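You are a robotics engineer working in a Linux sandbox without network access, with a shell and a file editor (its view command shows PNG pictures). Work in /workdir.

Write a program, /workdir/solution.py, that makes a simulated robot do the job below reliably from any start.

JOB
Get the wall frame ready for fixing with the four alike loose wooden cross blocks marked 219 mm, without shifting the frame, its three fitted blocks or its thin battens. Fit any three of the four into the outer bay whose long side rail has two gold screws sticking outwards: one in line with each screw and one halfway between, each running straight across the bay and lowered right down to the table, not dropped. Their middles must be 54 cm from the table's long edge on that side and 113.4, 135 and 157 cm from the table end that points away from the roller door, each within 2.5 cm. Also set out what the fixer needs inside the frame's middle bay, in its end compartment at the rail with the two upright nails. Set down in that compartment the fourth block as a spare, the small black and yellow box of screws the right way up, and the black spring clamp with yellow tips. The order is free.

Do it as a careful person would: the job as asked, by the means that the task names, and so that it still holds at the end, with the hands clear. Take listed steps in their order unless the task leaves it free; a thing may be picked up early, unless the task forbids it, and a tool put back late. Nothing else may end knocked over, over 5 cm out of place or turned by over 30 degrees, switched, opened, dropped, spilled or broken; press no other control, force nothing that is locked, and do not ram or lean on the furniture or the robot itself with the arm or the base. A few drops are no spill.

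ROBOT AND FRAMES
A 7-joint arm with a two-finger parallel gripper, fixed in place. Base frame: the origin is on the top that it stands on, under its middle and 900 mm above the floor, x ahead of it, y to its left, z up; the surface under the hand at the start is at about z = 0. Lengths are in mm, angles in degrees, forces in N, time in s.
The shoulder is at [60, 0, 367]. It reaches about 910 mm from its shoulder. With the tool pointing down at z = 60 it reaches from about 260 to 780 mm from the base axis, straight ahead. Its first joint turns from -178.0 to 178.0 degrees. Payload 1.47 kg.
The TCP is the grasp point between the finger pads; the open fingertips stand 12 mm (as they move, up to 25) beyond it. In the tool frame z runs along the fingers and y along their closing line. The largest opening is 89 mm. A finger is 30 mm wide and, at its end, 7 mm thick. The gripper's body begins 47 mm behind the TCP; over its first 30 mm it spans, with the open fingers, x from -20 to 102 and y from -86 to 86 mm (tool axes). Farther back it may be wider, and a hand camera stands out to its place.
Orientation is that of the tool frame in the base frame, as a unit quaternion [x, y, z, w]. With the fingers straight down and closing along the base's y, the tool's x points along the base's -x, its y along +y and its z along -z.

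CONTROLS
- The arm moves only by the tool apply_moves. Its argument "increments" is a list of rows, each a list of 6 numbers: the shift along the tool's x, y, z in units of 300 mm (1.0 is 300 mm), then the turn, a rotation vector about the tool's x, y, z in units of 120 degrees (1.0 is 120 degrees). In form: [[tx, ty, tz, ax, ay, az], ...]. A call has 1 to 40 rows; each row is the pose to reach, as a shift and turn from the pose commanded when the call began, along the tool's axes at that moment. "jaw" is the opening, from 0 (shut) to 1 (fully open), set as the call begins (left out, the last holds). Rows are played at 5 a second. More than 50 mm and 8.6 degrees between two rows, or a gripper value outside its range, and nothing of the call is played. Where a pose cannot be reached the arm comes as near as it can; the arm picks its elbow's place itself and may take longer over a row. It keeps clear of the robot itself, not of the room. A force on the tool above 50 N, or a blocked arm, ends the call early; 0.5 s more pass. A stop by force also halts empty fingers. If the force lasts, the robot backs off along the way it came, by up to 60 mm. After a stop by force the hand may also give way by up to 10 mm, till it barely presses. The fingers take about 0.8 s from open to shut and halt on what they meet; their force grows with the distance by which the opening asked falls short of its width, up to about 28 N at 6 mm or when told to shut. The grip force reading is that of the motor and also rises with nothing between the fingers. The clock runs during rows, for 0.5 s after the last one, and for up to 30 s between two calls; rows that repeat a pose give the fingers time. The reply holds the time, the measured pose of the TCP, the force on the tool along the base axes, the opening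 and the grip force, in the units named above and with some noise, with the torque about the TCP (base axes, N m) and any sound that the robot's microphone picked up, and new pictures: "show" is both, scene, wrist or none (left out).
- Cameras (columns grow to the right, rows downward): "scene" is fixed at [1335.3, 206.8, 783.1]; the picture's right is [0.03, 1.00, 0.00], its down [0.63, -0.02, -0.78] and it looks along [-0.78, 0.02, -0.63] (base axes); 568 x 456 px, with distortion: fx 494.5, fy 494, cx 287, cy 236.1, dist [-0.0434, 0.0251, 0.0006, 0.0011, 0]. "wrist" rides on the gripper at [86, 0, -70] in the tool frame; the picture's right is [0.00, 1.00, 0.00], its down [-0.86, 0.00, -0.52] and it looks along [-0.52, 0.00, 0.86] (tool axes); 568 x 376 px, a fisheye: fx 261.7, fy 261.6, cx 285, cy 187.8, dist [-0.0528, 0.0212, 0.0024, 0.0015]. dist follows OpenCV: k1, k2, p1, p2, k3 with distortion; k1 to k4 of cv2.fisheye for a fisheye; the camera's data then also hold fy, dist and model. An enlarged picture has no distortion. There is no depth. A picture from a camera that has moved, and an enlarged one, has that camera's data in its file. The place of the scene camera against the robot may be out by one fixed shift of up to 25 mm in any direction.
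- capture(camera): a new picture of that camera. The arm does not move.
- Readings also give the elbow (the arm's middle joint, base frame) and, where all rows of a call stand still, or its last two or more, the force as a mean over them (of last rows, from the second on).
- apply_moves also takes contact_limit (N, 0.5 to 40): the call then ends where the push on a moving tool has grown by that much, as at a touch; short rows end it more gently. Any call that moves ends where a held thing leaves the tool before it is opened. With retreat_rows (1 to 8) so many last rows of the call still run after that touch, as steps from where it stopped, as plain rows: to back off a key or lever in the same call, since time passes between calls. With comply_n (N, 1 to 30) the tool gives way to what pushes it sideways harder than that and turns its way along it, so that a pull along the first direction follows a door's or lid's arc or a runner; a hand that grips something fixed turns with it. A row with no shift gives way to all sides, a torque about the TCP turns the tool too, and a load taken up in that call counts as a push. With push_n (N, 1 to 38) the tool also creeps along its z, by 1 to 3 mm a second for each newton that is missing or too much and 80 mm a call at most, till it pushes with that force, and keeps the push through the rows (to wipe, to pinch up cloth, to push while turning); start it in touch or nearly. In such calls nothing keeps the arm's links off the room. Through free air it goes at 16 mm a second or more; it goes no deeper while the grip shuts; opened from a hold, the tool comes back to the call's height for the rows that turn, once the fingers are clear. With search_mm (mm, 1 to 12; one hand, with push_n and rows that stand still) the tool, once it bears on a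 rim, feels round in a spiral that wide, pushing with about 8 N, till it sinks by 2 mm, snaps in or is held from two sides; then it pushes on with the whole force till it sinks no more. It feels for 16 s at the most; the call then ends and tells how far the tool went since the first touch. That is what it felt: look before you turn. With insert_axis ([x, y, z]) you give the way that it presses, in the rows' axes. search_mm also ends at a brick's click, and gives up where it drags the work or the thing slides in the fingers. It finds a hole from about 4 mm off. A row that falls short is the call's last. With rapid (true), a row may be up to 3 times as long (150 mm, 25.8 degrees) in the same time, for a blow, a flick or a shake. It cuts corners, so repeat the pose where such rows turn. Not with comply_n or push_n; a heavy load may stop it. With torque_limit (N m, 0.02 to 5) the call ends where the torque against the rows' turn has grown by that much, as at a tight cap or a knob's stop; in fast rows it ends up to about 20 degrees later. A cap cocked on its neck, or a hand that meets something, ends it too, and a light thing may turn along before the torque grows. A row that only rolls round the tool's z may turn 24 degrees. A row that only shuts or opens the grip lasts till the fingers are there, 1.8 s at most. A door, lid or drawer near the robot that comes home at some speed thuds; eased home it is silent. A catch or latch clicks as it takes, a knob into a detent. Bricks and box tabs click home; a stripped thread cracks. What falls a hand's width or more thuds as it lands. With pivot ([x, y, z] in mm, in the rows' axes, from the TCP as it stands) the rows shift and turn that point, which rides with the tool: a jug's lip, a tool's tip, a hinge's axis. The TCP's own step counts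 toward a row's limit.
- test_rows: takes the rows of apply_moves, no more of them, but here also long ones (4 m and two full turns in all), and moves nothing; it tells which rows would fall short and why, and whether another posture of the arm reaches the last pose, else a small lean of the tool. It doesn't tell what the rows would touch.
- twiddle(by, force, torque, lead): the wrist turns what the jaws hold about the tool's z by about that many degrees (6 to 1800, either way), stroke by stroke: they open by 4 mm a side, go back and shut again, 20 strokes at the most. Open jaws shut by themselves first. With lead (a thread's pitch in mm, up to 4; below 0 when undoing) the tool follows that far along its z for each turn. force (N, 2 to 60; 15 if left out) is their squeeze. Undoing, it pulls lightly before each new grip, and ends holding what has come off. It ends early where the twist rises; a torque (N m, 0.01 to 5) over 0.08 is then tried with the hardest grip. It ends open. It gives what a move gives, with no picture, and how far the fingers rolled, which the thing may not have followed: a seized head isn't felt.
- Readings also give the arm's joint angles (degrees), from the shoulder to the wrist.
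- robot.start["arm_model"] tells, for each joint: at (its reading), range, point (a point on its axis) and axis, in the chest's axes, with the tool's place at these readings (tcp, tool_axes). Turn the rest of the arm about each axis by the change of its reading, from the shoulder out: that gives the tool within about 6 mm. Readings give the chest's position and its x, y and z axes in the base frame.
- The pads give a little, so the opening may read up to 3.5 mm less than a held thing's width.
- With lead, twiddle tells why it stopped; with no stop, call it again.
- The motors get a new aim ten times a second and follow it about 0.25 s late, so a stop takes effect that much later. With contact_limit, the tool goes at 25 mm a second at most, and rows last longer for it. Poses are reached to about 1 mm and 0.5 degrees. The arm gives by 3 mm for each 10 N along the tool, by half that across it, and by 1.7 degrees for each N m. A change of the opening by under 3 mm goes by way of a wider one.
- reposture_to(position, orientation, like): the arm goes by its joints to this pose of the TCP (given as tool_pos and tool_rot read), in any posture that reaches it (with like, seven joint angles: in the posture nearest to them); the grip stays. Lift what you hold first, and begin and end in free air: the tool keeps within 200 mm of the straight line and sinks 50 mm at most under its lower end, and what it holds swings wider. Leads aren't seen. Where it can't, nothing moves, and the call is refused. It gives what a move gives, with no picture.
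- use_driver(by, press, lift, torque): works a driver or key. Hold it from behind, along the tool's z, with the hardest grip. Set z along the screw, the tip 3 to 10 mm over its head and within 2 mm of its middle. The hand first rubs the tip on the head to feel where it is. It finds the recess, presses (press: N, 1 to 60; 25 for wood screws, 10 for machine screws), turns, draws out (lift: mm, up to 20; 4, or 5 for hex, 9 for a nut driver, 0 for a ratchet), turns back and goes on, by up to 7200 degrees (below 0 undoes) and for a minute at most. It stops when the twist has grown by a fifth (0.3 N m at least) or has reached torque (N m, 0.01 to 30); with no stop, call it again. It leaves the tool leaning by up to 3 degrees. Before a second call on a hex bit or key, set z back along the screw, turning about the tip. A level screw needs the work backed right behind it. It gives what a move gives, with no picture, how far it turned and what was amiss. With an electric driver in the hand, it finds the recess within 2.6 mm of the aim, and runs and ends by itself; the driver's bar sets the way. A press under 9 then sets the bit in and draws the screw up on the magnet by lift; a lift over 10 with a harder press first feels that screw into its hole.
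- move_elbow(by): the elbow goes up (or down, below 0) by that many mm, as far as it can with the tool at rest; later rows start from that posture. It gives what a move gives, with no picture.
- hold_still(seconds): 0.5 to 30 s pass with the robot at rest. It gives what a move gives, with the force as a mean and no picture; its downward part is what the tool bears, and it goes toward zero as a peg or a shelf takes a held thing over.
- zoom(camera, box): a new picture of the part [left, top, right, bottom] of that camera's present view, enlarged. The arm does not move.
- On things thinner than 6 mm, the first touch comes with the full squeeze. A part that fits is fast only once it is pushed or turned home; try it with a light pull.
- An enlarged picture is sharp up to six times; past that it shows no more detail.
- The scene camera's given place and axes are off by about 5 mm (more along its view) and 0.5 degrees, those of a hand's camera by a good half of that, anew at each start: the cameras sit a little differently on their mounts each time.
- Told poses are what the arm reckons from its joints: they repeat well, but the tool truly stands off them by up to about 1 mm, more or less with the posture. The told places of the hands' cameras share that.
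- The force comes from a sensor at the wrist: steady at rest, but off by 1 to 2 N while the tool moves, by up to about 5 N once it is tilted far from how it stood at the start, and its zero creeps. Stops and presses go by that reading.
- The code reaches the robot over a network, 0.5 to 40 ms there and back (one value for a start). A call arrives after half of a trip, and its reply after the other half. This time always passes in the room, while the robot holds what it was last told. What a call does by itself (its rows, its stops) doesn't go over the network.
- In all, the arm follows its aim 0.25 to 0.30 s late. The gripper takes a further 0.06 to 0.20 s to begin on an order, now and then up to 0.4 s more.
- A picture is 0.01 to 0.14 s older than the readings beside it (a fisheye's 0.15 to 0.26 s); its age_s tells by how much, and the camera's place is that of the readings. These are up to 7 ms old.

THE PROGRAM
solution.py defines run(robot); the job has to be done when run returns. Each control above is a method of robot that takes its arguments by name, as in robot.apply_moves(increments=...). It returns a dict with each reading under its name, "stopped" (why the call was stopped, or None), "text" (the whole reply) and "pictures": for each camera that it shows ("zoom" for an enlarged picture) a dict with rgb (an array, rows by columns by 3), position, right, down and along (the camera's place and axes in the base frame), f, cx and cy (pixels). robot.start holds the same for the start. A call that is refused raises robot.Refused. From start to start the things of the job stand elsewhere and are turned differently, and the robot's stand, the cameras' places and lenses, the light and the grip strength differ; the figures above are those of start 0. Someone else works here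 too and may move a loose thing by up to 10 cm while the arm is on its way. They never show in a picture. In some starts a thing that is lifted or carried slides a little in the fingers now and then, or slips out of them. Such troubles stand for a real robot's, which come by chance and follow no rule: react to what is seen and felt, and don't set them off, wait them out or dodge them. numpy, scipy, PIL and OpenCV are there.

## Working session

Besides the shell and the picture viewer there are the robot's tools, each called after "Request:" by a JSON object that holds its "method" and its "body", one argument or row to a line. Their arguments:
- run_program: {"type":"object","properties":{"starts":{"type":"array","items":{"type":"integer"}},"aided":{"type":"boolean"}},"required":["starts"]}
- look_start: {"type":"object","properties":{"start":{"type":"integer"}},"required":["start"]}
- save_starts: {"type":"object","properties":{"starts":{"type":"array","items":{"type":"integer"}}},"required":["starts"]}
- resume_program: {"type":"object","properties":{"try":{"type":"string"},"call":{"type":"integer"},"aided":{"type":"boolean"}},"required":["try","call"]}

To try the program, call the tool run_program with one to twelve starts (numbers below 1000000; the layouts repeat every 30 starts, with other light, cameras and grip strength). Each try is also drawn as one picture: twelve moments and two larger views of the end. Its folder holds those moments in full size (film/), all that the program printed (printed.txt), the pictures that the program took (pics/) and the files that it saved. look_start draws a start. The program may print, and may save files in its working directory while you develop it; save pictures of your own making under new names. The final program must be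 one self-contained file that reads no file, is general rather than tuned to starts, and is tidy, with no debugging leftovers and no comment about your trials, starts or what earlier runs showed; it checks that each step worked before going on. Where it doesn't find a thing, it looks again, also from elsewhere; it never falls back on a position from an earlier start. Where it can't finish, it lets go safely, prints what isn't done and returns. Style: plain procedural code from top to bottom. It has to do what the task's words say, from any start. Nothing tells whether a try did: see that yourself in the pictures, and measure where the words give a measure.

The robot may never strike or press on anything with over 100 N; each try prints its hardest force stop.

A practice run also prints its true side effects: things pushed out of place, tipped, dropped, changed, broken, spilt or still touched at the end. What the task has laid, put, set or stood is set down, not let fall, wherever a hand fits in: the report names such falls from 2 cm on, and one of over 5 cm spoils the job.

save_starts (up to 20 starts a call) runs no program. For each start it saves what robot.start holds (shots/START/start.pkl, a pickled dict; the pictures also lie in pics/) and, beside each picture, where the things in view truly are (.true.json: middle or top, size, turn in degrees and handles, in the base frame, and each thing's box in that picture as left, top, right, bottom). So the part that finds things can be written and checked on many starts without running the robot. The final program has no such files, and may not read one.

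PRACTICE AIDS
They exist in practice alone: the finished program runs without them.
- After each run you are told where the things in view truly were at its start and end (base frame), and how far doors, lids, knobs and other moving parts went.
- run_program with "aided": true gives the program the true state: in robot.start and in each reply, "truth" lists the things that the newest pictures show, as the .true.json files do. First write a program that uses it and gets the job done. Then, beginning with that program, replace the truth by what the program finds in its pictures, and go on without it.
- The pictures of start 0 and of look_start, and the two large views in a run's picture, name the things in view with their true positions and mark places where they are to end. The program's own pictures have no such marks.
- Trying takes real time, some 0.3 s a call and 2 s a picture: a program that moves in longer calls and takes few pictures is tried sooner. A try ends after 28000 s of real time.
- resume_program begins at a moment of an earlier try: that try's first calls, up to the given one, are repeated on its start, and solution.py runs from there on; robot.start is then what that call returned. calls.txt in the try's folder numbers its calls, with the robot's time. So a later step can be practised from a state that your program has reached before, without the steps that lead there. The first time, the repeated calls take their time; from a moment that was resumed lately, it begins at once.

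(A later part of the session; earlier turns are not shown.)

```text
truly, at the start (base frame, mm): 219 mm wooden cross block middle [753.0, 54.0, 22.0], turned 0.0 degrees; far pencil-marked block position top [426.0, 670.0, 0.0], turned 0.0 degrees; 219 mm wooden cross block middle [643.0, 7.0, 22.0], turned 0.0 degrees; middle pencil-marked block position top [426.0, 450.0, 0.0], turned 0.0 degrees; 219 mm wooden cross block middle [625.0, -91.0, 22.0], turned 0.0 degrees; near pencil-marked block position top [426.0, 230.0, 0.0], turned 0.0 degrees; 219 mm wooden cross block middle [678.0, -205.0, 22.0], turned 169.0 degrees; middle frame bay top [665.0, 360.0, 0.0], turned 0.0 degrees; box of short wood screws middle [420.0, -260.0, 26.0], turned 0.0 degrees; spring clamp middle [405.0, -32.0, 12.0], turned 56.0 degrees; sanding block middle [215.0, -320.0, 15.0], turned 85.0 degrees; wood screw middle [254.0, -32.0, 7.0], turned -70.0 degrees; glue bottle cap middle [220.0, -520.0, 164.0], turned -80.0 degrees; wood screw middle [218.0, -32.0, 7.0], turned -56.0 degrees; wood screw middle [204.0, -41.0, 7.0], turned 114.0 degrees; wood screw middle [254.0, 17.0, 7.0], turned 101.0 degrees
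truly, at the end (base frame, mm): 219 mm wooden cross block middle [426.0, 667.0, 22.0], turned 0.0 degrees; far pencil-marked block position top [426.0, 670.0, 0.0], turned 0.0 degrees; 219 mm wooden cross block middle [427.0, 450.0, 22.0], turned -180.0 degrees; middle pencil-marked block position top [426.0, 450.0, 0.0], turned 0.0 degrees; 219 mm wooden cross block middle [427.0, 234.0, 22.0], turned 0.0 degrees; near pencil-marked block position top [426.0, 230.0, 0.0], turned 0.0 degrees; 219 mm wooden cross block middle [602.0, 340.0, 22.0], turned 90.0 degrees; middle frame bay top [665.0, 360.0, 0.0], turned 0.0 degrees; box of short wood screws middle [682.0, 418.0, 26.0], turned 0.0 degrees; spring clamp middle [715.0, 283.0, 12.0], turned -90.0 degrees; right case latch middle [135.0, 326.0, 79.0], turned to 0.0 degrees (shut 0.0, open 80.0); 217 mm wooden cross block middle [665.0, 552.0, 22.0], turned 0.0 degrees; tool case lid middle [37.0, 448.0, 111.0], turned to -0.0 degrees (shut 0.0, open 115.0); thin wooden batten middle [426.0, 783.0, 6.0], turned 11.0 degrees; near started screw middle [282.0, 230.0, 26.0], slid to 4.0 (shut 0.0, open 47.0); misplaced screw middle [410.0, 184.0, 64.0], turned 90.0 degrees
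truly, parts that move: left proud nail slides from 0 (shut) to 22 (open) mm: 0 at the start, 0 to 0 on the way, -0 at the end; right proud nail slides from 0 (shut) to 22 (open) mm: 0 at the start, 0 to 0 on the way, -0 at the end; right case latch turns from 0 (shut) to 80 (open) degrees: 0 at the start, 0 to 0 on the way, 0 at the end; tool case lid turns from 0 (shut) to 115 (open) degrees: -0 at the start, -0 to -0 on the way, -0 at the end; far started screw slides from 0 (shut) to 47 (open) mm: 4 at the start, 4 to 4 on the way, 4 at the end; near started screw slides from 0 (shut) to 47 (open) mm: 4 at the start, 4 to 4 on the way, 4 at the end; clamp pad slides from 0 (shut) to 60 (open) mm: 0 at the start, 0 to 0 on the way, 0 at the end; clamp screw turns from 0 (shut) to 5400 (open) degrees: 0 at the start, 0 to 0 on the way, 0 at the end
The job is done.

start 463: the program ran to its end; ended at 419 s after 232 calls; force stops 0; side effects: none; picture: runs/016_start463/film.png
truly, at the start (base frame, mm): 219 mm wooden cross block middle [609.0, 54.0, 22.0], turned 0.0 degrees; far pencil-marked block position top [426.0, 670.0, 0.0], turned 0.0 degrees; 219 mm wooden cross block middle [565.0, -36.0, 22.0], turned 0.0 degrees; middle pencil-marked block position top [426.0, 450.0, 0.0], turned 0.0 degrees; 219 mm wooden cross block middle [445.0, -155.0, 22.0], turned 0.0 degrees; near pencil-marked block position top [426.0, 230.0, 0.0], turned 0.0 degrees; 219 mm wooden cross block middle [589.0, -243.0, 22.0], turned -155.0 degrees; middle frame bay top [665.0, 360.0, 0.0], turned 0.0 degrees; box of short wood screws middle [401.0, -266.0, 26.0], turned -34.0 degrees; spring clamp middle [378.0, -49.0, 12.0], turned 90.0 degrees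; wood screw middle [254.0, -32.0, 7.0], turned -70.0 degrees; left proud nail middle [546.0, 170.0, 105.0], slid to 0.0 (shut 0.0, open 22.0); wood screw middle [254.0, 17.0, 7.0], turned 101.0 degrees; wood screw middle [218.0, -32.0, 7.0], turned -56.0 degrees; misplaced screw middle [410.0, 185.0, 64.0], turned 90.0 degrees; wood screw middle [218.0, -11.0, 7.0], turned 135.0 degrees
truly, at the end (base frame, mm): 219 mm wooden cross block middle [426.0, 670.0, 22.0], turned 0.0 degrees; far pencil-marked block position top [426.0, 670.0, 0.0], turned 0.0 degrees; 219 mm wooden cross block middle [426.0, 451.0, 22.0], turned 0.0 degrees; middle pencil-marked block position top [426.0, 450.0, 0.0], turned 0.0 degrees; 219 mm wooden cross block middle [426.0, 236.0, 22.0], turned 180.0 degrees; near pencil-marked block position top [426.0, 230.0, 0.0], turned 0.0 degrees; 219 mm wooden cross block middle [602.0, 341.0, 22.0], turned 90.0 degrees; middle frame bay top [665.0, 360.0, 0.0], turned 0.0 degrees; box of short wood screws middle [680.0, 420.0, 26.0], turned 0.0 degrees; spring clamp middle [714.0, 284.0, 12.0], turned -90.0 degrees; far started screw middle [282.0, 670.0, 26.0], slid to 4.0 (shut 0.0, open 47.0); right case latch middle [135.0, 326.0, 79.0], turned to 0.0 degrees (shut 0.0, open 80.0); 217 mm wooden cross block middle [665.0, 552.0, 22.0], turned 0.0 degrees; tool case lid middle [37.0, 448.0, 111.0], turned to -0.0 degrees (shut 0.0, open 115.0); thin wooden batten middle [426.0, 783.0, 6.0], turned 11.0 degrees; misplaced screw middle [410.0, 184.0, 64.0], turned 90.0 degrees
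truly, parts that move: left proud nail slides from 0 (shut) to 22 (open) mm: 0 at the start, 0 to 0 on the way, -0 at the end; right proud nail slides from 0 (shut) to 22 (open) mm: 0 at the start, 0 to 0 on the way, 0 at the end; right case latch turns from 0 (shut) to 80 (open) degrees: 0 at the start, 0 to 0 on the way, 0 at the end; far started screw slides from 0 (shut) to 47 (open) mm: 4 at the start, 4 to 4 on the way, 4 at the end; tool case lid turns from 0 (shut) to 115 (open) degrees: -0 at the start, -0 to -0 on the way, -0 at the end; left case latch turns from 0 (shut) to 80 (open) degrees: 0 at the start, 0 to 0 on the way, 0 at the end; near started screw slides from 0 (shut) to 47 (open) mm: 4 at the start, 4 to 4 on the way, 4 at the end; clamp pad slides from 0 (shut) to 60 (open) mm: 0 at the start, 0 to 0 on the way, 0 at the end
The job is done.

start 494: the program ran to its end; ended at 456 s after 256 calls; force stops 0; side effects: none; picture: runs/016_start494/film.png
truly, at the start (base frame, mm): 219 mm wooden cross block middle [701.0, 42.0, 22.0], turned 0.0 degrees; far pencil-marked block position top [426.0, 670.0, 0.0], turned 0.0 degrees; 219 mm wooden cross block middle [561.0, -86.0, 22.0], turned 0.0 degrees; middle pencil-marked block position top [426.0, 450.0, 0.0], turned 0.0 degrees; 219 mm wooden cross block middle [646.0, -156.0, 22.0], turned 0.0 degrees; near pencil-marked block position top [426.0, 230.0, 0.0], turned 0.0 degrees; 219 mm wooden cross block middle [636.0, -213.0, 22.0], turned -9.0 degrees; middle frame bay top [665.0, 360.0, 0.0], turned 0.0 degrees; box of short wood screws middle [411.0, -244.0, 26.0], turned 162.0 degrees; spring clamp middle [387.0, -56.0, 12.0], turned -69.0 degrees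; right case latch middle [135.0, 326.0, 79.0], turned to 0.0 degrees (shut 0.0, open 80.0); near started screw middle [282.0, 230.0, 26.0], slid to 4.0 (shut 0.0, open 47.0); tool case lid middle [37.0, 448.0, 111.0], turned to -0.0 degrees (shut 0.0, open 115.0); misplaced screw middle [410.0, 185.0, 64.0], turned 90.0 degrees; tool case handle middle [20.0, 336.0, 23.0], turned to -0.0 degrees (shut 0.0, open 95.0); tool case middle [36.0, 440.0, 36.0], turned -9.0 degrees
truly, at the end (base frame, mm): 219 mm wooden cross block middle [426.0, 669.0, 22.0], turned 0.0 degrees; far pencil-marked block position top [426.0, 670.0, 0.0], turned 0.0 degrees; 219 mm wooden cross block middle [427.0, 450.0, 22.0], turned 0.0 degrees; middle pencil-marked block position top [426.0, 450.0, 0.0], turned 0.0 degrees; 219 mm wooden cross block middle [426.0, 235.0, 22.0], turned 0.0 degrees; near pencil-marked block position top [426.0, 230.0, 0.0], turned 0.0 degrees; 219 mm wooden cross block middle [602.0, 340.0, 22.0], turned 90.0 degrees; middle frame bay top [665.0, 360.0, 0.0], turned 0.0 degrees; box of short wood screws middle [682.0, 420.0, 26.0], turned 180.0 degrees; spring clamp middle [670.0, 281.0, 12.0], turned 91.0 degrees; right case latch middle [135.0, 326.0, 79.0], turned to 0.0 degrees (shut 0.0, open 80.0); 217 mm wooden cross block middle [665.0, 552.0, 22.0], turned 0.0 degrees; tool case lid middle [37.0, 448.0, 111.0], turned to -0.0 degrees (shut 0.0, open 115.0); thin wooden batten middle [426.0, 783.0, 6.0], turned 11.0 degrees; misplaced screw middle [410.0, 184.0, 64.0], turned 90.0 degrees; near started screw middle [282.0, 230.0, 26.0], slid to 4.0 (shut 0.0, open 47.0)
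truly, parts that move: right case latch turns from 0 (shut) to 80 (open) degrees: 0 at the start, 0 to 0 on the way, 0 at the end; near started screw slides from 0 (shut) to 47 (open) mm: 4 at the start, 4 to 4 on the way, 4 at the end; tool case lid turns from 0 (shut) to 115 (open) degrees: -0 at the start, -0 to -0 on the way, -0 at the end; tool case handle turns from 0 (shut) to 95 (open) degrees: -0 at the start, -0 to -0 on the way, -0 at the end; left proud nail slides from 0 (shut) to 22 (open) mm: 0 at the start, 0 to 0 on the way, -0 at the end; right proud nail slides from 0 (shut) to 22 (open) mm: 0 at the start, 0 to 0 on the way, -0 at the end; far started screw slides from 0 (shut) to 47 (open) mm: 4 at the start, 4 to 4 on the way, 4 at the end; left case latch turns from 0 (shut) to 80 (open) degrees: 0 at the start, 0 to 0 on the way, 0 at the end
The job is done.

start 525: the program ran to its end; ended at 397 s after 223 calls; force stops 0; side effects: none; picture: runs/016_start525/film.png
truly, at the start (base frame, mm): 219 mm wooden cross block middle [722.0, 12.0, 22.0], turned 0.0 degrees; far pencil-marked block position top [426.0, 620.0, 0.0], turned 0.0 degrees; 219 mm wooden cross block middle [616.0, -118.0, 22.0], turned 0.0 degrees; middle pencil-marked block position top [426.0, 400.0, 0.0], turned 0.0 degrees; 219 mm wooden cross block middle [664.0, -186.0, 22.0], turned 0.0 degrees; near pencil-marked block position top [426.0, 180.0, 0.0], turned 0.0 degrees; 219 mm wooden cross block middle [612.0, -261.0, 22.0], turned -9.0 degrees; middle frame bay top [665.0, 310.0, 0.0], turned 0.0 degrees; box of short wood screws middle [420.0, -310.0, 26.0], turned 0.0 degrees; spring clamp middle [399.0, -152.0, 12.0], turned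 -115.0 degrees; left proud nail middle [546.0, 120.0, 105.0], slid to 0.0 (shut 0.0, open 22.0); misplaced screw middle [410.0, 135.0, 64.0], turned 90.0 degrees; near started screw middle [282.0, 180.0, 26.0], slid to 4.0 (shut 0.0, open 47.0); right proud nail middle [784.0, 120.0, 105.0], slid to 0.0 (shut 0.0, open 22.0); right case latch middle [135.0, 276.0, 79.0], turned to 0.0 degrees (shut 0.0, open 80.0); 217 mm wooden cross block middle [665.0, 502.0, 22.0], turned 0.0 degrees
truly, at the end (base frame, mm): 219 mm wooden cross block middle [426.0, 621.0, 22.0], turned 0.0 degrees; far pencil-marked block position top [426.0, 620.0, 0.0], turned 0.0 degrees; 219 mm wooden cross block middle [427.0, 401.0, 22.0], turned 0.0 degrees; middle pencil-marked block position top [426.0, 400.0, 0.0], turned 0.0 degrees; 219 mm wooden cross block middle [427.0, 185.0, 22.0], turned 0.0 degrees; near pencil-marked block position top [426.0, 180.0, 0.0], turned 0.0 degrees; 219 mm wooden cross block middle [602.0, 290.0, 22.0], turned 90.0 degrees; middle frame bay top [665.0, 310.0, 0.0], turned 0.0 degrees; box of short wood screws middle [682.0, 370.0, 26.0], turned 0.0 degrees; spring clamp middle [715.0, 232.0, 12.0], turned -88.0 degrees; thin wooden batten middle [426.0, 733.0, 6.0], turned 11.0 degrees; thin wooden batten middle [426.0, 757.0, 6.0], turned 12.0 degrees; 217 mm wooden cross block middle [665.0, 502.0, 22.0], turned 0.0 degrees; right case latch middle [135.0, 276.0, 79.0], turned to 0.0 degrees (shut 0.0, open 80.0); tool case lid middle [37.0, 398.0, 111.0], turned to -0.0 degrees (shut 0.0, open 115.0); thin wooden batten middle [665.0, 591.0, 6.0], turned -10.0 degrees
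truly, parts that move: left proud nail slides from 0 (shut) to 22 (open) mm: 0 at the start, 0 to 0 on the way, 0 at the end; near started screw slides from 0 (shut) to 47 (open) mm: 4 at the start, 4 to 4 on the way, 4 at the end; right proud nail slides from 0 (shut) to 22 (open) mm: 0 at the start, 0 to 0 on the way, 0 at the end; right case latch turns from 0 (shut) to 80 (open) degrees: 0 at the start, 0 to 0 on the way, 0 at the end; tool case lid turns from 0 (shut) to 115 (open) degrees: -0 at the start, -0 to -0 on the way, -0 at the end; tool case handle turns from 0 (shut) to 95 (open) degrees: -0 at the start, -0 to -0 on the way, -0 at the end; left case latch turns from 0 (shut) to 80 (open) degrees: 0 at the start, 0 to 0 on the way, 0 at the end; far started screw slides from 0 (shut) to 47 (open) mm: 4 at the start, 4 to 4 on the way, 4 at the end
The job is done.

start 556: the program ran to its end; ended at 429 s after 230 calls; force stops 0; side effects: none; picture: runs/016_start556/film.png
truly, at the start (base frame, mm): 219 mm wooden cross block middle [725.0, 140.0, 22.0], turned 0.0 degrees; far pencil-marked block position top [426.0, 720.0, 0.0], turned 0.0 degrees; 219 mm wooden cross block middle [588.0, 56.0, 22.0], turned 0.0 degrees; middle pencil-marked block position top [426.0, 500.0, 0.0], turned 0.0 degrees; 219 mm wooden cross block middle [694.0, -38.0, 22.0], turned 0.0 degrees; near pencil-marked block position top [426.0, 280.0, 0.0], turned 0.0 degrees; 219 mm wooden cross block middle [708.0, -168.0, 22.0], turned -153.0 degrees; middle frame bay top [665.0, 410.0, 0.0], turned 0.0 degrees; box of short wood screws middle [410.0, -197.0, 26.0], turned -121.0 degrees; spring clamp middle [391.0, 38.0, 12.0], turned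 -38.0 degrees; sanding block middle [215.0, -270.0, 15.0], turned 85.0 degrees; wood screw middle [254.0, 18.0, 7.0], turned -70.0 degrees; wood screw middle [204.0, 9.0, 7.0], turned 114.0 degrees; glue bottle cap middle [220.0, -470.0, 164.0], turned -80.0 degrees; wood screw middle [218.0, 18.0, 7.0], turned -56.0 degrees; wood screw middle [192.0, 6.0, 7.0], turned -64.0 degrees
truly, at the end (base frame, mm): 219 mm wooden cross block middle [427.0, 719.0, 22.0], turned 0.0 degrees; far pencil-marked block position top [426.0, 720.0, 0.0], turned 0.0 degrees; 219 mm wooden cross block middle [427.0, 501.0, 22.0], turned 0.0 degrees; middle pencil-marked block position top [426.0, 500.0, 0.0], turned 0.0 degrees; 219 mm wooden cross block middle [426.0, 284.0, 22.0], turned 180.0 degrees; near pencil-marked block position top [426.0, 280.0, 0.0], turned 0.0 degrees; 219 mm wooden cross block middle [601.0, 372.0, 22.0], turned 90.0 degrees; middle frame bay top [665.0, 410.0, 0.0], turned 0.0 degrees; box of short wood screws middle [683.0, 470.0, 26.0], turned -165.0 degrees; spring clamp middle [671.0, 333.0, 12.0], turned 90.0 degrees; far started screw middle [282.0, 720.0, 26.0], slid to 4.0 (shut 0.0, open 47.0); right case latch middle [135.0, 376.0, 79.0], turned to 0.0 degrees (shut 0.0, open 80.0); misplaced screw middle [410.0, 234.0, 64.0], turned 90.0 degrees; near started screw middle [282.0, 280.0, 26.0], slid to 4.0 (shut 0.0, open 47.0); tool case lid middle [37.0, 498.0, 111.0], turned to -0.0 degrees (shut 0.0, open 115.0); 217 mm wooden cross block middle [665.0, 602.0, 22.0], turned 0.0 degrees
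truly, parts that move: left proud nail slides from 0 (shut) to 22 (open) mm: 0 at the start, 0 to 0 on the way, -0 at the end; right proud nail slides from 0 (shut) to 22 (open) mm: 0 at the start, 0 to 0 on the way, -0 at the end; right case latch turns from 0 (shut) to 80 (open) degrees: 0 at the start, 0 to 0 on the way, 0 at the end; tool case lid turns from 0 (shut) to 115 (open) degrees: -0 at the start, -0 to -0 on the way, -0 at the end; far started screw slides from 0 (shut) to 47 (open) mm: 4 at the start, 4 to 4 on the way, 4 at the end; left case latch turns from 0 (shut) to 80 (open) degrees: 0 at the start, 0 to 0 on the way, 0 at the end; near started screw slides from 0 (shut) to 47 (open) mm: 4 at the start, 4 to 4 on the way, 4 at the end; clamp pad slides from 0 (shut) to 60 (open) mm: 0 at the start, 0 to 0 on the way, 0 at the end
The job is done.

start 587: the program ran to its end; ended at 403 s after 223 calls; force stops 0; side effects: none; picture: runs/016_start587/film.png
truly, at the start (base frame, mm): 219 mm wooden cross block middle [654.0, 15.0, 22.0], turned 0.0 degrees; far pencil-marked block position top [426.0, 620.0, 0.0], turned 0.0 degrees; 219 mm wooden cross block middle [595.0, -130.0, 22.0], turned 0.0 degrees; middle pencil-marked block position top [426.0, 400.0, 0.0], turned 0.0 degrees; 219 mm wooden cross block middle [572.0, -174.0, 22.0], turned 0.0 degrees; near pencil-marked block position top [426.0, 180.0, 0.0], turned 0.0 degrees; 219 mm wooden cross block middle [655.0, -235.0, 22.0], turned 170.0 degrees; middle frame bay top [665.0, 310.0, 0.0], turned 0.0 degrees; box of short wood screws middle [430.0, -296.0, 26.0], turned 10.0 degrees; spring clamp middle [389.0, -74.0, 12.0], turned -173.0 degrees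; misplaced screw middle [410.0, 135.0, 64.0], turned 90.0 degrees; right case latch middle [135.0, 276.0, 79.0], turned to 0.0 degrees (shut 0.0, open 80.0); near started screw middle [282.0, 180.0, 26.0], slid to 4.0 (shut 0.0, open 47.0); tool case lid middle [37.0, 398.0, 111.0], turned to -0.0 degrees (shut 0.0, open 115.0); far started screw middle [282.0, 620.0, 26.0], slid to 4.0 (shut 0.0, open 47.0)
truly, at the end (base frame, mm): 219 mm wooden cross block middle [427.0, 620.0, 22.0], turned 0.0 degrees; far pencil-marked block position top [426.0, 620.0, 0.0], turned 0.0 degrees; 219 mm wooden cross block middle [427.0, 400.0, 22.0], turned 180.0 degrees; middle pencil-marked block position top [426.0, 400.0, 0.0], turned 0.0 degrees; 219 mm wooden cross block middle [427.0, 184.0, 22.0], turned 0.0 degrees; near pencil-marked block position top [426.0, 180.0, 0.0], turned 0.0 degrees; 219 mm wooden cross block middle [602.0, 290.0, 22.0], turned 90.0 degrees; middle frame bay top [665.0, 310.0, 0.0], turned 0.0 degrees; box of short wood screws middle [681.0, 370.0, 26.0], turned -1.0 degrees; spring clamp middle [715.0, 232.0, 12.0], turned -89.0 degrees; thin wooden batten middle [426.0, 733.0, 6.0], turned 11.0 degrees; thin wooden batten middle [425.0, 757.0, 6.0], turned 12.0 degrees; 217 mm wooden cross block middle [665.0, 502.0, 22.0], turned 0.0 degrees; right case latch middle [135.0, 276.0, 79.0], turned to 0.0 degrees (shut 0.0, open 80.0); tool case lid middle [37.0, 398.0, 111.0], turned to -0.0 degrees (shut 0.0, open 115.0); thin wooden batten middle [665.0, 591.0, 6.0], turned -10.0 degrees
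truly, parts that move: right case latch turns from 0 (shut) to 80 (open) degrees: 0 at the start, 0 to 0 on the way, 0 at the end; near started screw slides from 0 (shut) to 47 (open) mm: 4 at the start, 4 to 4 on the way, 4 at the end; tool case lid turns from 0 (shut) to 115 (open) degrees: -0 at the start, -0 to -0 on the way, -0 at the end; far started screw slides from 0 (shut) to 47 (open) mm: 4 at the start, 4 to 4 on the way, 4 at the end; right proud nail slides from 0 (shut) to 22 (open) mm: 0 at the start, 0 to 0 on the way, 0 at the end; left proud nail slides from 0 (shut) to 22 (open) mm: 0 at the start, 0 to 0 on the way, 0 at the end; tool case handle turns from 0 (shut) to 95 (open) degrees: -0 at the start, -0 to -0 on the way, -0 at the end; clamp pad slides from 0 (shut) to 60 (open) mm: 0 at the start, 0 to 0 on the way, 0 at the end
The job is done.

start 618: the program ran to its end; ended at 391 s after 221 calls; force stops 0; side effects: none; picture: runs/016_start618/film.png
truly, at the start (base frame, mm): 219 mm wooden cross block middle [660.0, 0.0, 22.0], turned 0.0 degrees; far pencil-marked block position top [426.0, 620.0, 0.0], turned 0.0 degrees; 219 mm wooden cross block middle [556.0, -42.0, 22.0], turned 0.0 degrees; middle pencil-marked block position top [426.0, 400.0, 0.0], turned 0.0 degrees; 219 mm wooden cross block middle [594.0, -181.0, 22.0], turned 0.0 degrees; near pencil-marked block position top [426.0, 180.0, 0.0], turned 0.0 degrees; 219 mm wooden cross block middle [692.0, -251.0, 22.0], turned -14.0 degrees; middle frame bay top [665.0, 310.0, 0.0], turned 0.0 degrees; box of short wood screws middle [400.0, -306.0, 26.0], turned 106.0 degrees; spring clamp middle [385.0, -141.0, 12.0], turned -153.0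 degrees; left proud nail middle [546.0, 120.0, 105.0], slid to 0.0 (shut 0.0, open 22.0); wood screw middle [254.0, -82.0, 7.0], turned -70.0 degrees; wood screw middle [254.0, -33.0, 7.0], turned 101.0 degrees; misplaced screw middle [410.0, 135.0, 64.0], turned 90.0 degrees; wood screw middle [218.0, -82.0, 7.0], turned -56.0 degrees; wood screw middle [218.0, -61.0, 7.0], turned 135.0 degrees
truly, at the end (base frame, mm): 219 mm wooden cross block middle [426.0, 619.0, 22.0], turned 0.0 degrees; far pencil-marked block position top [426.0, 620.0, 0.0], turned 0.0 degrees; 219 mm wooden cross block middle [426.0, 399.0, 22.0], turned 0.0 degrees; middle pencil-marked block position top [426.0, 400.0, 0.0], turned 0.0 degrees; 219 mm wooden cross block middle [426.0, 183.0, 22.0], turned 0.0 degrees; near pencil-marked block position top [426.0, 180.0, 0.0], turned 0.0 degrees; 219 mm wooden cross block middle [601.0, 289.0, 22.0], turned 90.0 degrees; middle frame bay top [665.0, 310.0, 0.0], turned 0.0 degrees; box of short wood screws middle [683.0, 370.0, 26.0], turned 180.0 degrees; spring clamp middle [715.0, 232.0, 12.0], turned -89.0 degrees; thin wooden batten middle [426.0, 733.0, 6.0], turned 11.0 degrees; thin wooden batten middle [426.0, 757.0, 6.0], turned 12.0 degrees; 217 mm wooden cross block middle [665.0, 502.0, 22.0], turned 0.0 degrees; right case latch middle [135.0, 276.0, 79.0], turned to 0.0 degrees (shut 0.0, open 80.0); tool case lid middle [37.0, 398.0, 111.0], turned to -0.0 degrees (shut 0.0, open 115.0); thin wooden batten middle [665.0, 591.0, 6.0], turned -10.0 degrees
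truly, parts that move: left proud nail slides from 0 (shut) to 22 (open) mm: 0 at the start, 0 to 0 on the way, -0 at the end; right proud nail slides from 0 (shut) to 22 (open) mm: 0 at the start, 0 to 0 on the way, -0 at the end; right case latch turns from 0 (shut) to 80 (open) degrees: 0 at the start, 0 to 0 on the way, 0 at the end; tool case lid turns from 0 (shut) to 115 (open) degrees: -0 at the start, -0 to -0 on the way, -0 at the end; tool case handle turns from 0 (shut) to 95 (open) degrees: -0 at the start, -0 to -0 on the way, -0 at the end; left case latch turns from 0 (shut) to 80 (open) degrees: 0 at the start, 0 to 0 on the way, 0 at the end; far started screw slides from 0 (shut) to 47 (open) mm: 4 at the start, 4 to 4 on the way, 4 at the end; near started screw slides from 0 (shut) to 47 (open) mm: 4 at the start, 4 to 4 on the way, 4 at the end
The job is done.

start 649: the program ran to its end; ended at 427 s after 232 calls; force stops 0; side effects: none; picture: runs/016_start649/film.png
truly, at the start (base frame, mm): 219 mm wooden cross block middle [726.0, 69.0, 22.0], turned 0.0 degrees; far pencil-marked block position top [426.0, 670.0, 0.0], turned 0.0 degrees; 219 mm wooden cross block middle [621.0, -21.0, 22.0], turned 0.0 degrees; middle pencil-marked block position top [426.0, 450.0, 0.0], turned 0.0 degrees; 219 mm wooden cross block middle [630.0, -81.0, 22.0], turned 0.0 degrees; near pencil-marked block position top [426.0, 230.0, 0.0], turned 0.0 degrees; 219 mm wooden cross block middle [661.0, -189.0, 22.0], turned -179.0 degrees; middle frame bay top [665.0, 360.0, 0.0], turned 0.0 degrees; box of short wood screws middle [428.0, -248.0, 26.0], turned -119.0 degrees; spring clamp middle [371.0, -43.0, 12.0],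 turned -137.0 degrees; wood screw middle [254.0, -32.0, 7.0], turned -70.0 degrees; wood screw middle [254.0, 17.0, 7.0], turned 101.0 degrees; wood screw middle [218.0, -32.0, 7.0], turned -56.0 degrees; wood screw middle [204.0, -41.0, 7.0], turned 114.0 degrees; sanding block middle [215.0, -320.0, 15.0], turned 85.0 degrees; wood screw middle [218.0, -11.0, 7.0], turned 135.0 degrees
truly, at the end (base frame, mm): 219 mm wooden cross block middle [426.0, 669.0, 22.0], turned 0.0 degrees; far pencil-marked block position top [426.0, 670.0, 0.0], turned 0.0 degrees; 219 mm wooden cross block middle [427.0, 451.0, 22.0], turned 0.0 degrees; middle pencil-marked block position top [426.0, 450.0, 0.0], turned 0.0 degrees; 219 mm wooden cross block middle [427.0, 234.0, 22.0], turned -180.0 degrees; near pencil-marked block position top [426.0, 230.0, 0.0], turned 0.0 degrees; 219 mm wooden cross block middle [601.0, 340.0, 22.0], turned 90.0 degrees; middle frame bay top [665.0, 360.0, 0.0], turned 0.0 degrees; box of short wood screws middle [681.0, 419.0, 26.0], turned 0.0 degrees; spring clamp middle [714.0, 283.0, 12.0], turned -89.0 degrees; far started screw middle [282.0, 670.0, 26.0], slid to 4.0 (shut 0.0, open 47.0); right case latch middle [135.0, 326.0, 79.0], turned to 0.0 degrees (shut 0.0, open 80.0); 217 mm wooden cross block middle [665.0, 552.0, 22.0], turned 0.0 degrees; tool case lid middle [37.0, 448.0, 111.0], turned to -0.0 degrees (shut 0.0, open 115.0); thin wooden batten middle [426.0, 783.0, 6.0], turned 11.0 degrees; misplaced screw middle [410.0, 184.0, 64.0], turned 90.0 degrees
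truly, parts that move: left proud nail slides from 0 (shut) to 22 (open) mm: 0 at the start, 0 to 0 on the way, 0 at the end; near started screw slides from 0 (shut) to 47 (open) mm: 4 at the start, 4 to 4 on the way, 4 at the end; right proud nail slides from 0 (shut) to 22 (open) mm: 0 at the start, 0 to 0 on the way, 0 at the end; far started screw slides from 0 (shut) to 47 (open) mm: 4 at the start, 4 to 4 on the way, 4 at the end; right case latch turns from 0 (shut) to 80 (open) degrees: 0 at the start, 0 to 0 on the way, 0 at the end; tool case lid turns from 0 (shut) to 115 (open) degrees: -0 at the start, -0 to -0 on the way, -0 at the end; left case latch turns from 0 (shut) to 80 (open) degrees: 0 at the start, 0 to 0 on the way, 0 at the end; clamp pad slides from 0 (shut) to 60 (open) mm: 0 at the start, 0 to 0 on the way, 0 at the end
The job is done.

start 680: the program ran to its end; ended at 417 s after 233 calls; force stops 0; side effects: none; picture: runs/016_start680/film.png
truly, at the start (base frame, mm): 219 mm wooden cross block middle [636.0, 59.0, 22.0], turned 0.0 degrees; far pencil-marked block position top [426.0, 670.0, 0.0], turned 0.0 degrees; 219 mm wooden cross block middle [615.0, 3.0, 22.0], turned 0.0 degrees; middle pencil-marked block position top [426.0, 450.0, 0.0], turned 0.0 degrees; 219 mm wooden cross block middle [634.0, -110.0, 22.0], turned 0.0 degrees; near pencil-marked block position top [426.0, 230.0, 0.0], turned 0.0 degrees; 219 mm wooden cross block middle [621.0, -191.0, 22.0], turned -6.0 degrees; middle frame bay top [665.0, 360.0, 0.0], turned 0.0 degrees; box of short wood screws middle [420.0, -260.0, 26.0], turned 0.0 degrees; spring clamp middle [404.0, -88.0, 12.0], turned -111.0 degrees;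 right case latch middle [135.0, 326.0, 79.0], turned to 0.0 degrees (shut 0.0, open 80.0); near started screw middle [282.0, 230.0, 26.0], slid to 4.0 (shut 0.0, open 47.0); tool case lid middle [37.0, 448.0, 111.0], turned to -0.0 degrees (shut 0.0, open 115.0); tool case handle middle [20.0, 336.0, 23.0], turned to -0.0 degrees (shut 0.0, open 95.0); tool case middle [36.0, 440.0, 36.0], turned -9.0 degrees; far started screw middle [282.0, 670.0, 26.0], slid to 4.0 (shut 0.0, open 47.0)
truly, at the end (base frame, mm): 219 mm wooden cross block middle [426.0, 667.0, 22.0], turned 0.0 degrees; far pencil-marked block position top [426.0, 670.0, 0.0], turned 0.0 degrees; 219 mm wooden cross block middle [427.0, 449.0, 22.0], turned 0.0 degrees; middle pencil-marked block position top [426.0, 450.0, 0.0], turned 0.0 degrees; 219 mm wooden cross block middle [426.0, 233.0, 22.0], turned 0.0 degrees; near pencil-marked block position top [426.0, 230.0, 0.0], turned 0.0 degrees; 219 mm wooden cross block middle [602.0, 337.0, 22.0], turned 90.0 degrees; middle frame bay top [665.0, 360.0, 0.0], turned 0.0 degrees; box of short wood screws middle [681.0, 418.0, 26.0], turned 0.0 degrees; spring clamp middle [715.0, 283.0, 12.0], turned -89.0 degrees; far started screw middle [282.0, 670.0, 26.0], slid to 4.0 (shut 0.0, open 47.0); right case latch middle [135.0, 326.0, 79.0], turned to 0.0 degrees (shut 0.0, open 80.0); tool case lid middle [37.0, 448.0, 111.0], turned to -0.0 degrees (shut 0.0, open 115.0); 217 mm wooden cross block middle [665.0, 552.0, 22.0], turned 0.0 degrees; thin wooden batten middle [426.0, 783.0, 6.0], turned 11.0 degrees; near started screw middle [282.0, 230.0, 26.0], slid to 4.0 (shut 0.0, open 47.0)
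truly, parts that move: right case latch turns from 0 (shut) to 80 (open) degrees: 0 at the start, 0 to 0 on the way, 0 at the end; near started screw slides from 0 (shut) to 47 (open) mm: 4 at the start, 4 to 4 on the way, 4 at the end; tool case lid turns from 0 (shut) to 115 (open) degrees: -0 at the start, -0 to -0 on the way, -0 at the end; tool case handle turns from 0 (shut) to 95 (open) degrees: -0 at the start, -0 to -0 on the way, -0 at the end; far started screw slides from 0 (shut) to 47 (open) mm: 4 at the start, 4 to 4 on the way, 4 at the end; left proud nail slides from 0 (shut) to 22 (open) mm: 0 at the start, 0 to 0 on the way, 0 at the end; right proud nail slides from 0 (shut) to 22 (open) mm: 0 at the start, 0 to 0 on the way, 0 at the end; left case latch turns from 0 (shut) to 80 (open) degrees: 0 at the start, 0 to 0 on the way, 0 at the end
The job is done.
```

View /workdir/runs/016_start494/film.png

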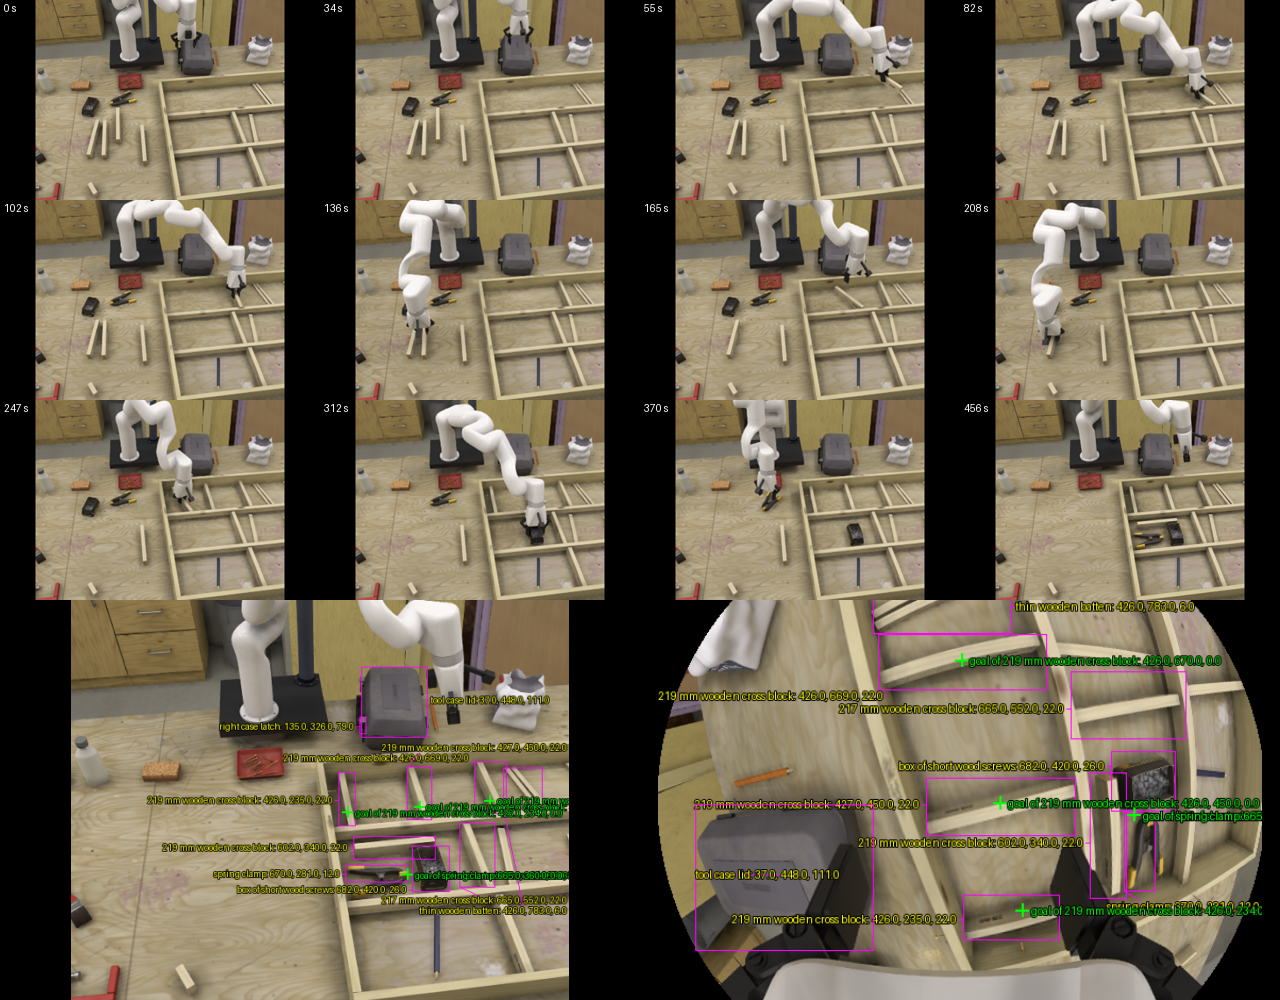

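```bash
cd /workdir; head -5 runs/016_start494/calls.txt | cut -c1-200; python3 - <<'E'
import re
for s in (494,):
    L=open(f'/workdir/runs/016_start{s}/calls.txt').read().splitlines()
    for l in L:
        if 'reposture' in l or 'capture' in l or 'zoom' in l: print(l[:110])
E
```

```text
1 3.3 s reposture_to
2 4.3 s hold_still
3 4.3 s capture
4 6.8 s reposture_to
5 7.8 s hold_still
1 3.3 s reposture_to
3 4.3 s capture
4 6.8 s reposture_to
6 7.8 s capture
7 11.2 s reposture_to
9 12.2 s capture
10 15.5 s reposture_to
12 16.5 s capture
13 19.2 s reposture_to
15 20.3 s capture
16 22.2 s reposture_to
18 23.2 s capture
19 33.6 s reposture_to
21 34.6 s zoom
22 34.7 s zoom
23 34.8 s zoom
24 39.6 s reposture_to
26 40.7 s capture
28 43.0 s capture
33 55.1 s reposture_to
40 73.4 s capture
41 75.0 s reposture_to
43 76.0 s capture
45 78.2 s capture
63 108.2 s capture
65 112.8 s reposture_to
72 130.2 s capture
73 132.8 s reposture_to
75 133.8 s capture
77 136.0 s capture
82 147.6 s reposture_to
89 164.9 s capture
90 165.8 s reposture_to
92 166.8 s capture
94 169.0 s capture
112 198.1 s capture
113 200.6 s reposture_to
115 201.7 s capture
117 203.9 s capture
122 214.4 s reposture_to
129 230.7 s capture
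130 232.5 s reposture_to
132 233.6 s capture
134 235.8 s capture
152 264.8 s capture
154 268.6 s reposture_to
161 285.9 s capture
162 289.4 s reposture_to
164 290.4 s capture
166 292.8 s capture
171 305.1 s reposture_to
178 322.1 s capture
179 327.2 s reposture_to
181 328.2 s capture
183 330.7 s capture
187 341.2 s reposture_to
189 342.2 s capture
190 344.6 s reposture_to
192 345.6 s capture
193 349.0 s reposture_to
195 350.0 s capture
196 353.3 s reposture_to
198 354.3 s capture
199 357.1 s reposture_to
201 358.1 s capture
202 360.1 s reposture_to
204 361.1 s capture
205 366.3 s reposture_to
207 367.4 s capture
209 369.8 s capture
214 381.8 s reposture_to
221 398.4 s capture
222 402.2 s reposture_to
224 403.2 s capture
226 405.4 s capture
231 416.1 s reposture_to
238 432.7 s capture
239 435.6 s reposture_to
241 436.6 s capture
242 439.8 s reposture_to
244 440.8 s capture
245 444.2 s reposture_to
247 445.2 s capture
248 448.5 s reposture_to
250 449.5 s capture
251 452.3 s reposture_to
253 453.3 s capture
254 455.2 s reposture_to
256 456.3 s capture
```

```bash
cd /workdir && sed -n '179,190p;205,214p' runs/016_start494/calls.txt; ls runs/016_start494/film; cat mm.py; python3 mm.py v/c494.png 2 runs/016_start494/pics/181_wrist.png runs/016_start494/pics/183_wrist.png runs/016_start494/pics/207_wrist.png runs/016_start494/pics/209_wrist.png; for n in 181 183 207 209; do python3 -c "
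import json;d=json.load(open('runs/016_start494/pics/${n}_wrist.json'));print($n,d['position'],d['along'])"; done
```

```text
179 327.2 s reposture_to
180 328.2 s hold_still
181 328.2 s capture
182 330.7 s apply_moves
183 330.7 s capture
184 334.1 s apply_moves
185 336.6 s apply_moves
186 337.8 s apply_moves
187 341.2 s reposture_to
188 342.2 s hold_still
189 342.2 s capture
190 344.6 s reposture_to
205 366.3 s reposture_to
206 367.4 s hold_still
207 367.4 s capture
208 369.8 s apply_moves
209 369.8 s capture
210 373.9 s apply_moves
211 375.2 s apply_moves
212 376.2 s hold_still
213 378.8 s apply_moves
214 381.8 s reposture_to
00_0s.png
01_34s.png
02_55s.png
03_82s.png
04_102s.png
05_136s.png
06_165s.png
07_208s.png
08_247s.png
09_312s.png
10_370s.png
11_456s.png
import sys, cv2, numpy as np
out=sys.argv[1]; cols=int(sys.argv[2]); ims=[cv2.imread(f) for f in sys.argv[3:]]
h=max(i.shape[0] for i in ims); w=max(i.shape[1] for i in ims)
ims=[cv2.copyMakeBorder(i,0,h-i.shape[0],0,w-i.shape[1],0) for i in ims]
for i,f in zip(ims,sys.argv[3:]): cv2.putText(i,f.split('/')[-1][:-4],(5,15),0,0.5,(0,0,255),1)
while len(ims)%cols: ims.append(np.zeros_like(ims[0]))
cv2.imwrite(out,np.vstack([np.hstack(ims[i:i+cols]) for i in range(0,len(ims),cols)]))
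181 [510.9, 287.2, 269.0] [-0.5186, -0.0017, -0.855][ WARN:0@0.030] global loadsave.cpp:275 findDecoder imread_('runs/016_start494/pics/183_wrist.png'): can't open/read file: check file path/integrity
[ WARN:0@0.030] global loadsave.cpp:275 findDecoder imread_('runs/016_start494/pics/207_wrist.png'): can't open/read file: check file path/integrity
[ WARN:0@0.030] global loadsave.cpp:275 findDecoder imread_('runs/016_start494/pics/209_wrist.png'): can't open/read file: check file path/integrity
Traceback (most recent call last):
  File "/workdir/mm.py", line 3, in <module>
    h=max(i.shape[0] for i in ims); w=max(i.shape[1] for i in ims)
  File "/workdir/mm.py", line 3, in <genexpr>
    h=max(i.shape[0] for i in ims); w=max(i.shape[1] for i in ims)
          ^^^^^^^
AttributeError: 'NoneType' object has no attribute 'shape'
Traceback (most recent call last):
  File "<string>", line 2, in <module>
    import json;d=json.load(open('runs/016_start494/pics/183_wrist.json'));print(183,d['position'],d['along'])
                            ~~~~^^^^^^^^^^^^^^^^^^^^^^^^^^^^^^^^^^^^^^^^^
FileNotFoundError: [Errno 2] No such file or directory: 'runs/016_start494/pics/183_wrist.json'
Traceback (most recent call last):
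  File "<string>", line 2, in <module>
    import json;d=json.load(open('runs/016_start494/pics/207_wrist.json'));print(207,d['position'],d['along'])
                            ~~~~^^^^^^^^^^^^^^^^^^^^^^^^^^^^^^^^^^^^^^^^^
FileNotFoundError: [Errno 2] No such file or directory: 'runs/016_start494/pics/207_wrist.json'
Traceback (most recent call last):
  File "<string>", line 2, in <module>
    import json;d=json.load(open('runs/016_start494/pics/209_wrist.json'));print(209,d['position'],d['along'])
                            ~~~~^^^^^^^^^^^^^^^^^^^^^^^^^^^^^^^^^^^^^^^^^
FileNotFoundError: [Errno 2] No such file or directory: 'runs/016_start494/pics/209_wrist.json'
```

View /workdir/v/c494.png

```text
The path /workdir/v/c494.png does not exist. Please provide a valid path.
```

```bash
cd /workdir && ls runs/016_start494/pics/*.png | xargs -n1 basename | tr '\n' ' '; for f in $(ls runs/016_start494/pics/*_wrist.json | tail -22); do python3 -c "
import json;d=json.load(open('$f'));print('$f'[-14:],d['position'],d['along'])"; done
```

```text
000_scene.png 000_wrist.png 003_wrist.png 007_wrist.png 011_wrist.png 014_wrist.png 018_wrist.png 021_wrist.png 025_zoom.png 026_zoom.png 027_zoom.png 031_wrist.png 033_wrist.png 049_wrist.png 053_wrist.png 055_wrist.png 078_wrist.png 089_wrist.png 092_wrist.png 095_wrist.png 110_wrist.png 113_wrist.png 115_wrist.png 136_wrist.png 139_wrist.png 141_wrist.png 155_wrist.png 159_wrist.png 161_wrist.png 181_wrist.png 191_wrist.png 194_wrist.png 197_wrist.png 210_wrist.png 213_wrist.png 216_wrist.png 222_wrist.png 225_wrist.png 229_wrist.png 232_wrist.png 235_wrist.png 238_wrist.png 241_wrist.png 244_wrist.png 257_wrist.png 260_wrist.png 262_wrist.png 275_wrist.png 279_wrist.png 282_wrist.png 285_wrist.png 288_wrist.png 291_wrist.png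 294_wrist.png 197_wrist.json [454.6, -256.7, 196.6] [-0.0889, 0.0285, -0.9956]
210_wrist.json [728.5, 421.3, 296.1] [-0.0886, 0.0003, -0.9961]
213_wrist.json [341.2, -1.2, 254.7] [0.1857, -0.4818, -0.8564]
216_wrist.json [342.8, -1.7, 156.8] [0.1855, -0.4821, -0.8563]
222_wrist.json [600.5, -200.4, 400.1] [-0.1001, 0.0477, -0.9938]
225_wrist.json [500.1, -98.9, 380.0] [-0.276, -0.2362, -0.9317]
229_wrist.json [619.9, 50.4, 399.9] [-0.0914, 0.0538, -0.9944]
232_wrist.json [480.3, 220.3, 400.8] [-0.0968, -0.2582, -0.9612]
235_wrist.json [559.5, 431.2, 399.8] [-0.0973, -0.0411, -0.9944]
238_wrist.json [399.5, 580.5, 399.9] [-0.0696, -0.2697, -0.9604]
241_wrist.json [464.1, -64.1, 270.8] [-0.3064, 0.1866, -0.9335]
244_wrist.json [463.9, -64.6, 173.1] [-0.3082, 0.1896, -0.9322]
257_wrist.json [691.0, 368.8, 265.5] [-0.0001, -0.3606, -0.9327]
260_wrist.json [787.5, 44.3, 268.7] [-0.5207, -0.0032, -0.8538]
262_wrist.json [787.3, 42.8, 171.7] [-0.5164, 0.003, -0.8564]
275_wrist.json [601.1, 426.8, 269.1] [0.0028, -0.5169, -0.856]
279_wrist.json [600.9, -199.1, 400.3] [-0.0969, 0.0473, -0.9942]
282_wrist.json [500.6, -100.0, 380.3] [-0.2774, -0.2291, -0.933]
285_wrist.json [619.2, 49.9, 400.5] [-0.0915, 0.0546, -0.9943]
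288_wrist.json [479.9, 220.6, 399.8] [-0.0937, -0.2634, -0.9601]
291_wrist.json [560.0, 430.7, 400.3] [-0.0969, -0.0371, -0.9946]
294_wrist.json [399.5, 580.1, 400.5] [-0.0697, -0.267, -0.9612]
```

```bash
cd /workdir && P=runs/016_start494/pics; python3 mm.py v/c494.png 2 $P/213_wrist.png $P/216_wrist.png $P/241_wrist.png $P/244_wrist.png
```

```text
(no output)
```

View /workdir/v/c494.png

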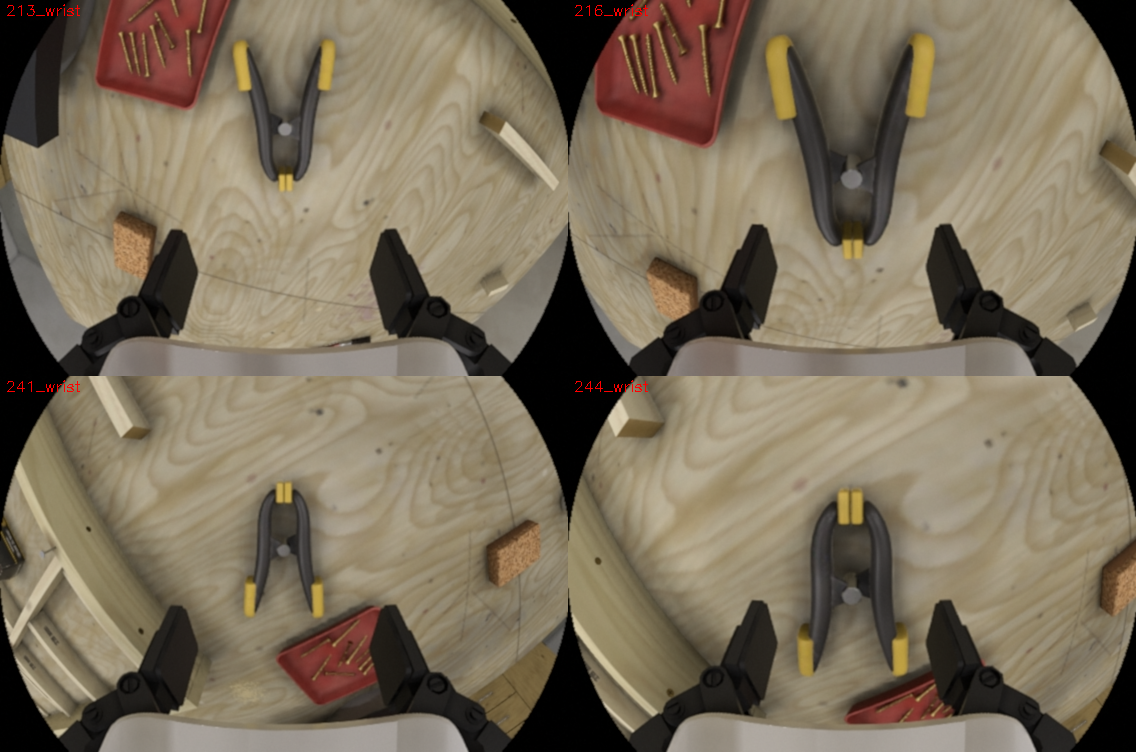

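```bash
cd /workdir && cat > solution.py <<'E'
def show(robot, r, tag):
    t = robot.capture(camera="wrist").get("truth") or []
    t = t.get("things", []) if isinstance(t, dict) else t
    print(tag, r["tool_pos"], r["contact_force"], r["stopped"], [(x["centre"], x.get("yaw")) for x in t if x["name"].startswith("spring")])
def run(robot):
    show(robot, robot.start, "start")
    for k in range(6):
        r = robot.apply_moves(increments=[[0, 0, 4 / 300, 0, 0, 0], [0, 0, 8 / 300, 0, 0, 0], [0, 0, 8 / 300, 0, 0, 0]], contact_limit=4)
        show(robot, r, k)
        if r["stopped"]:
            break
E
```

```text
(no output)
```

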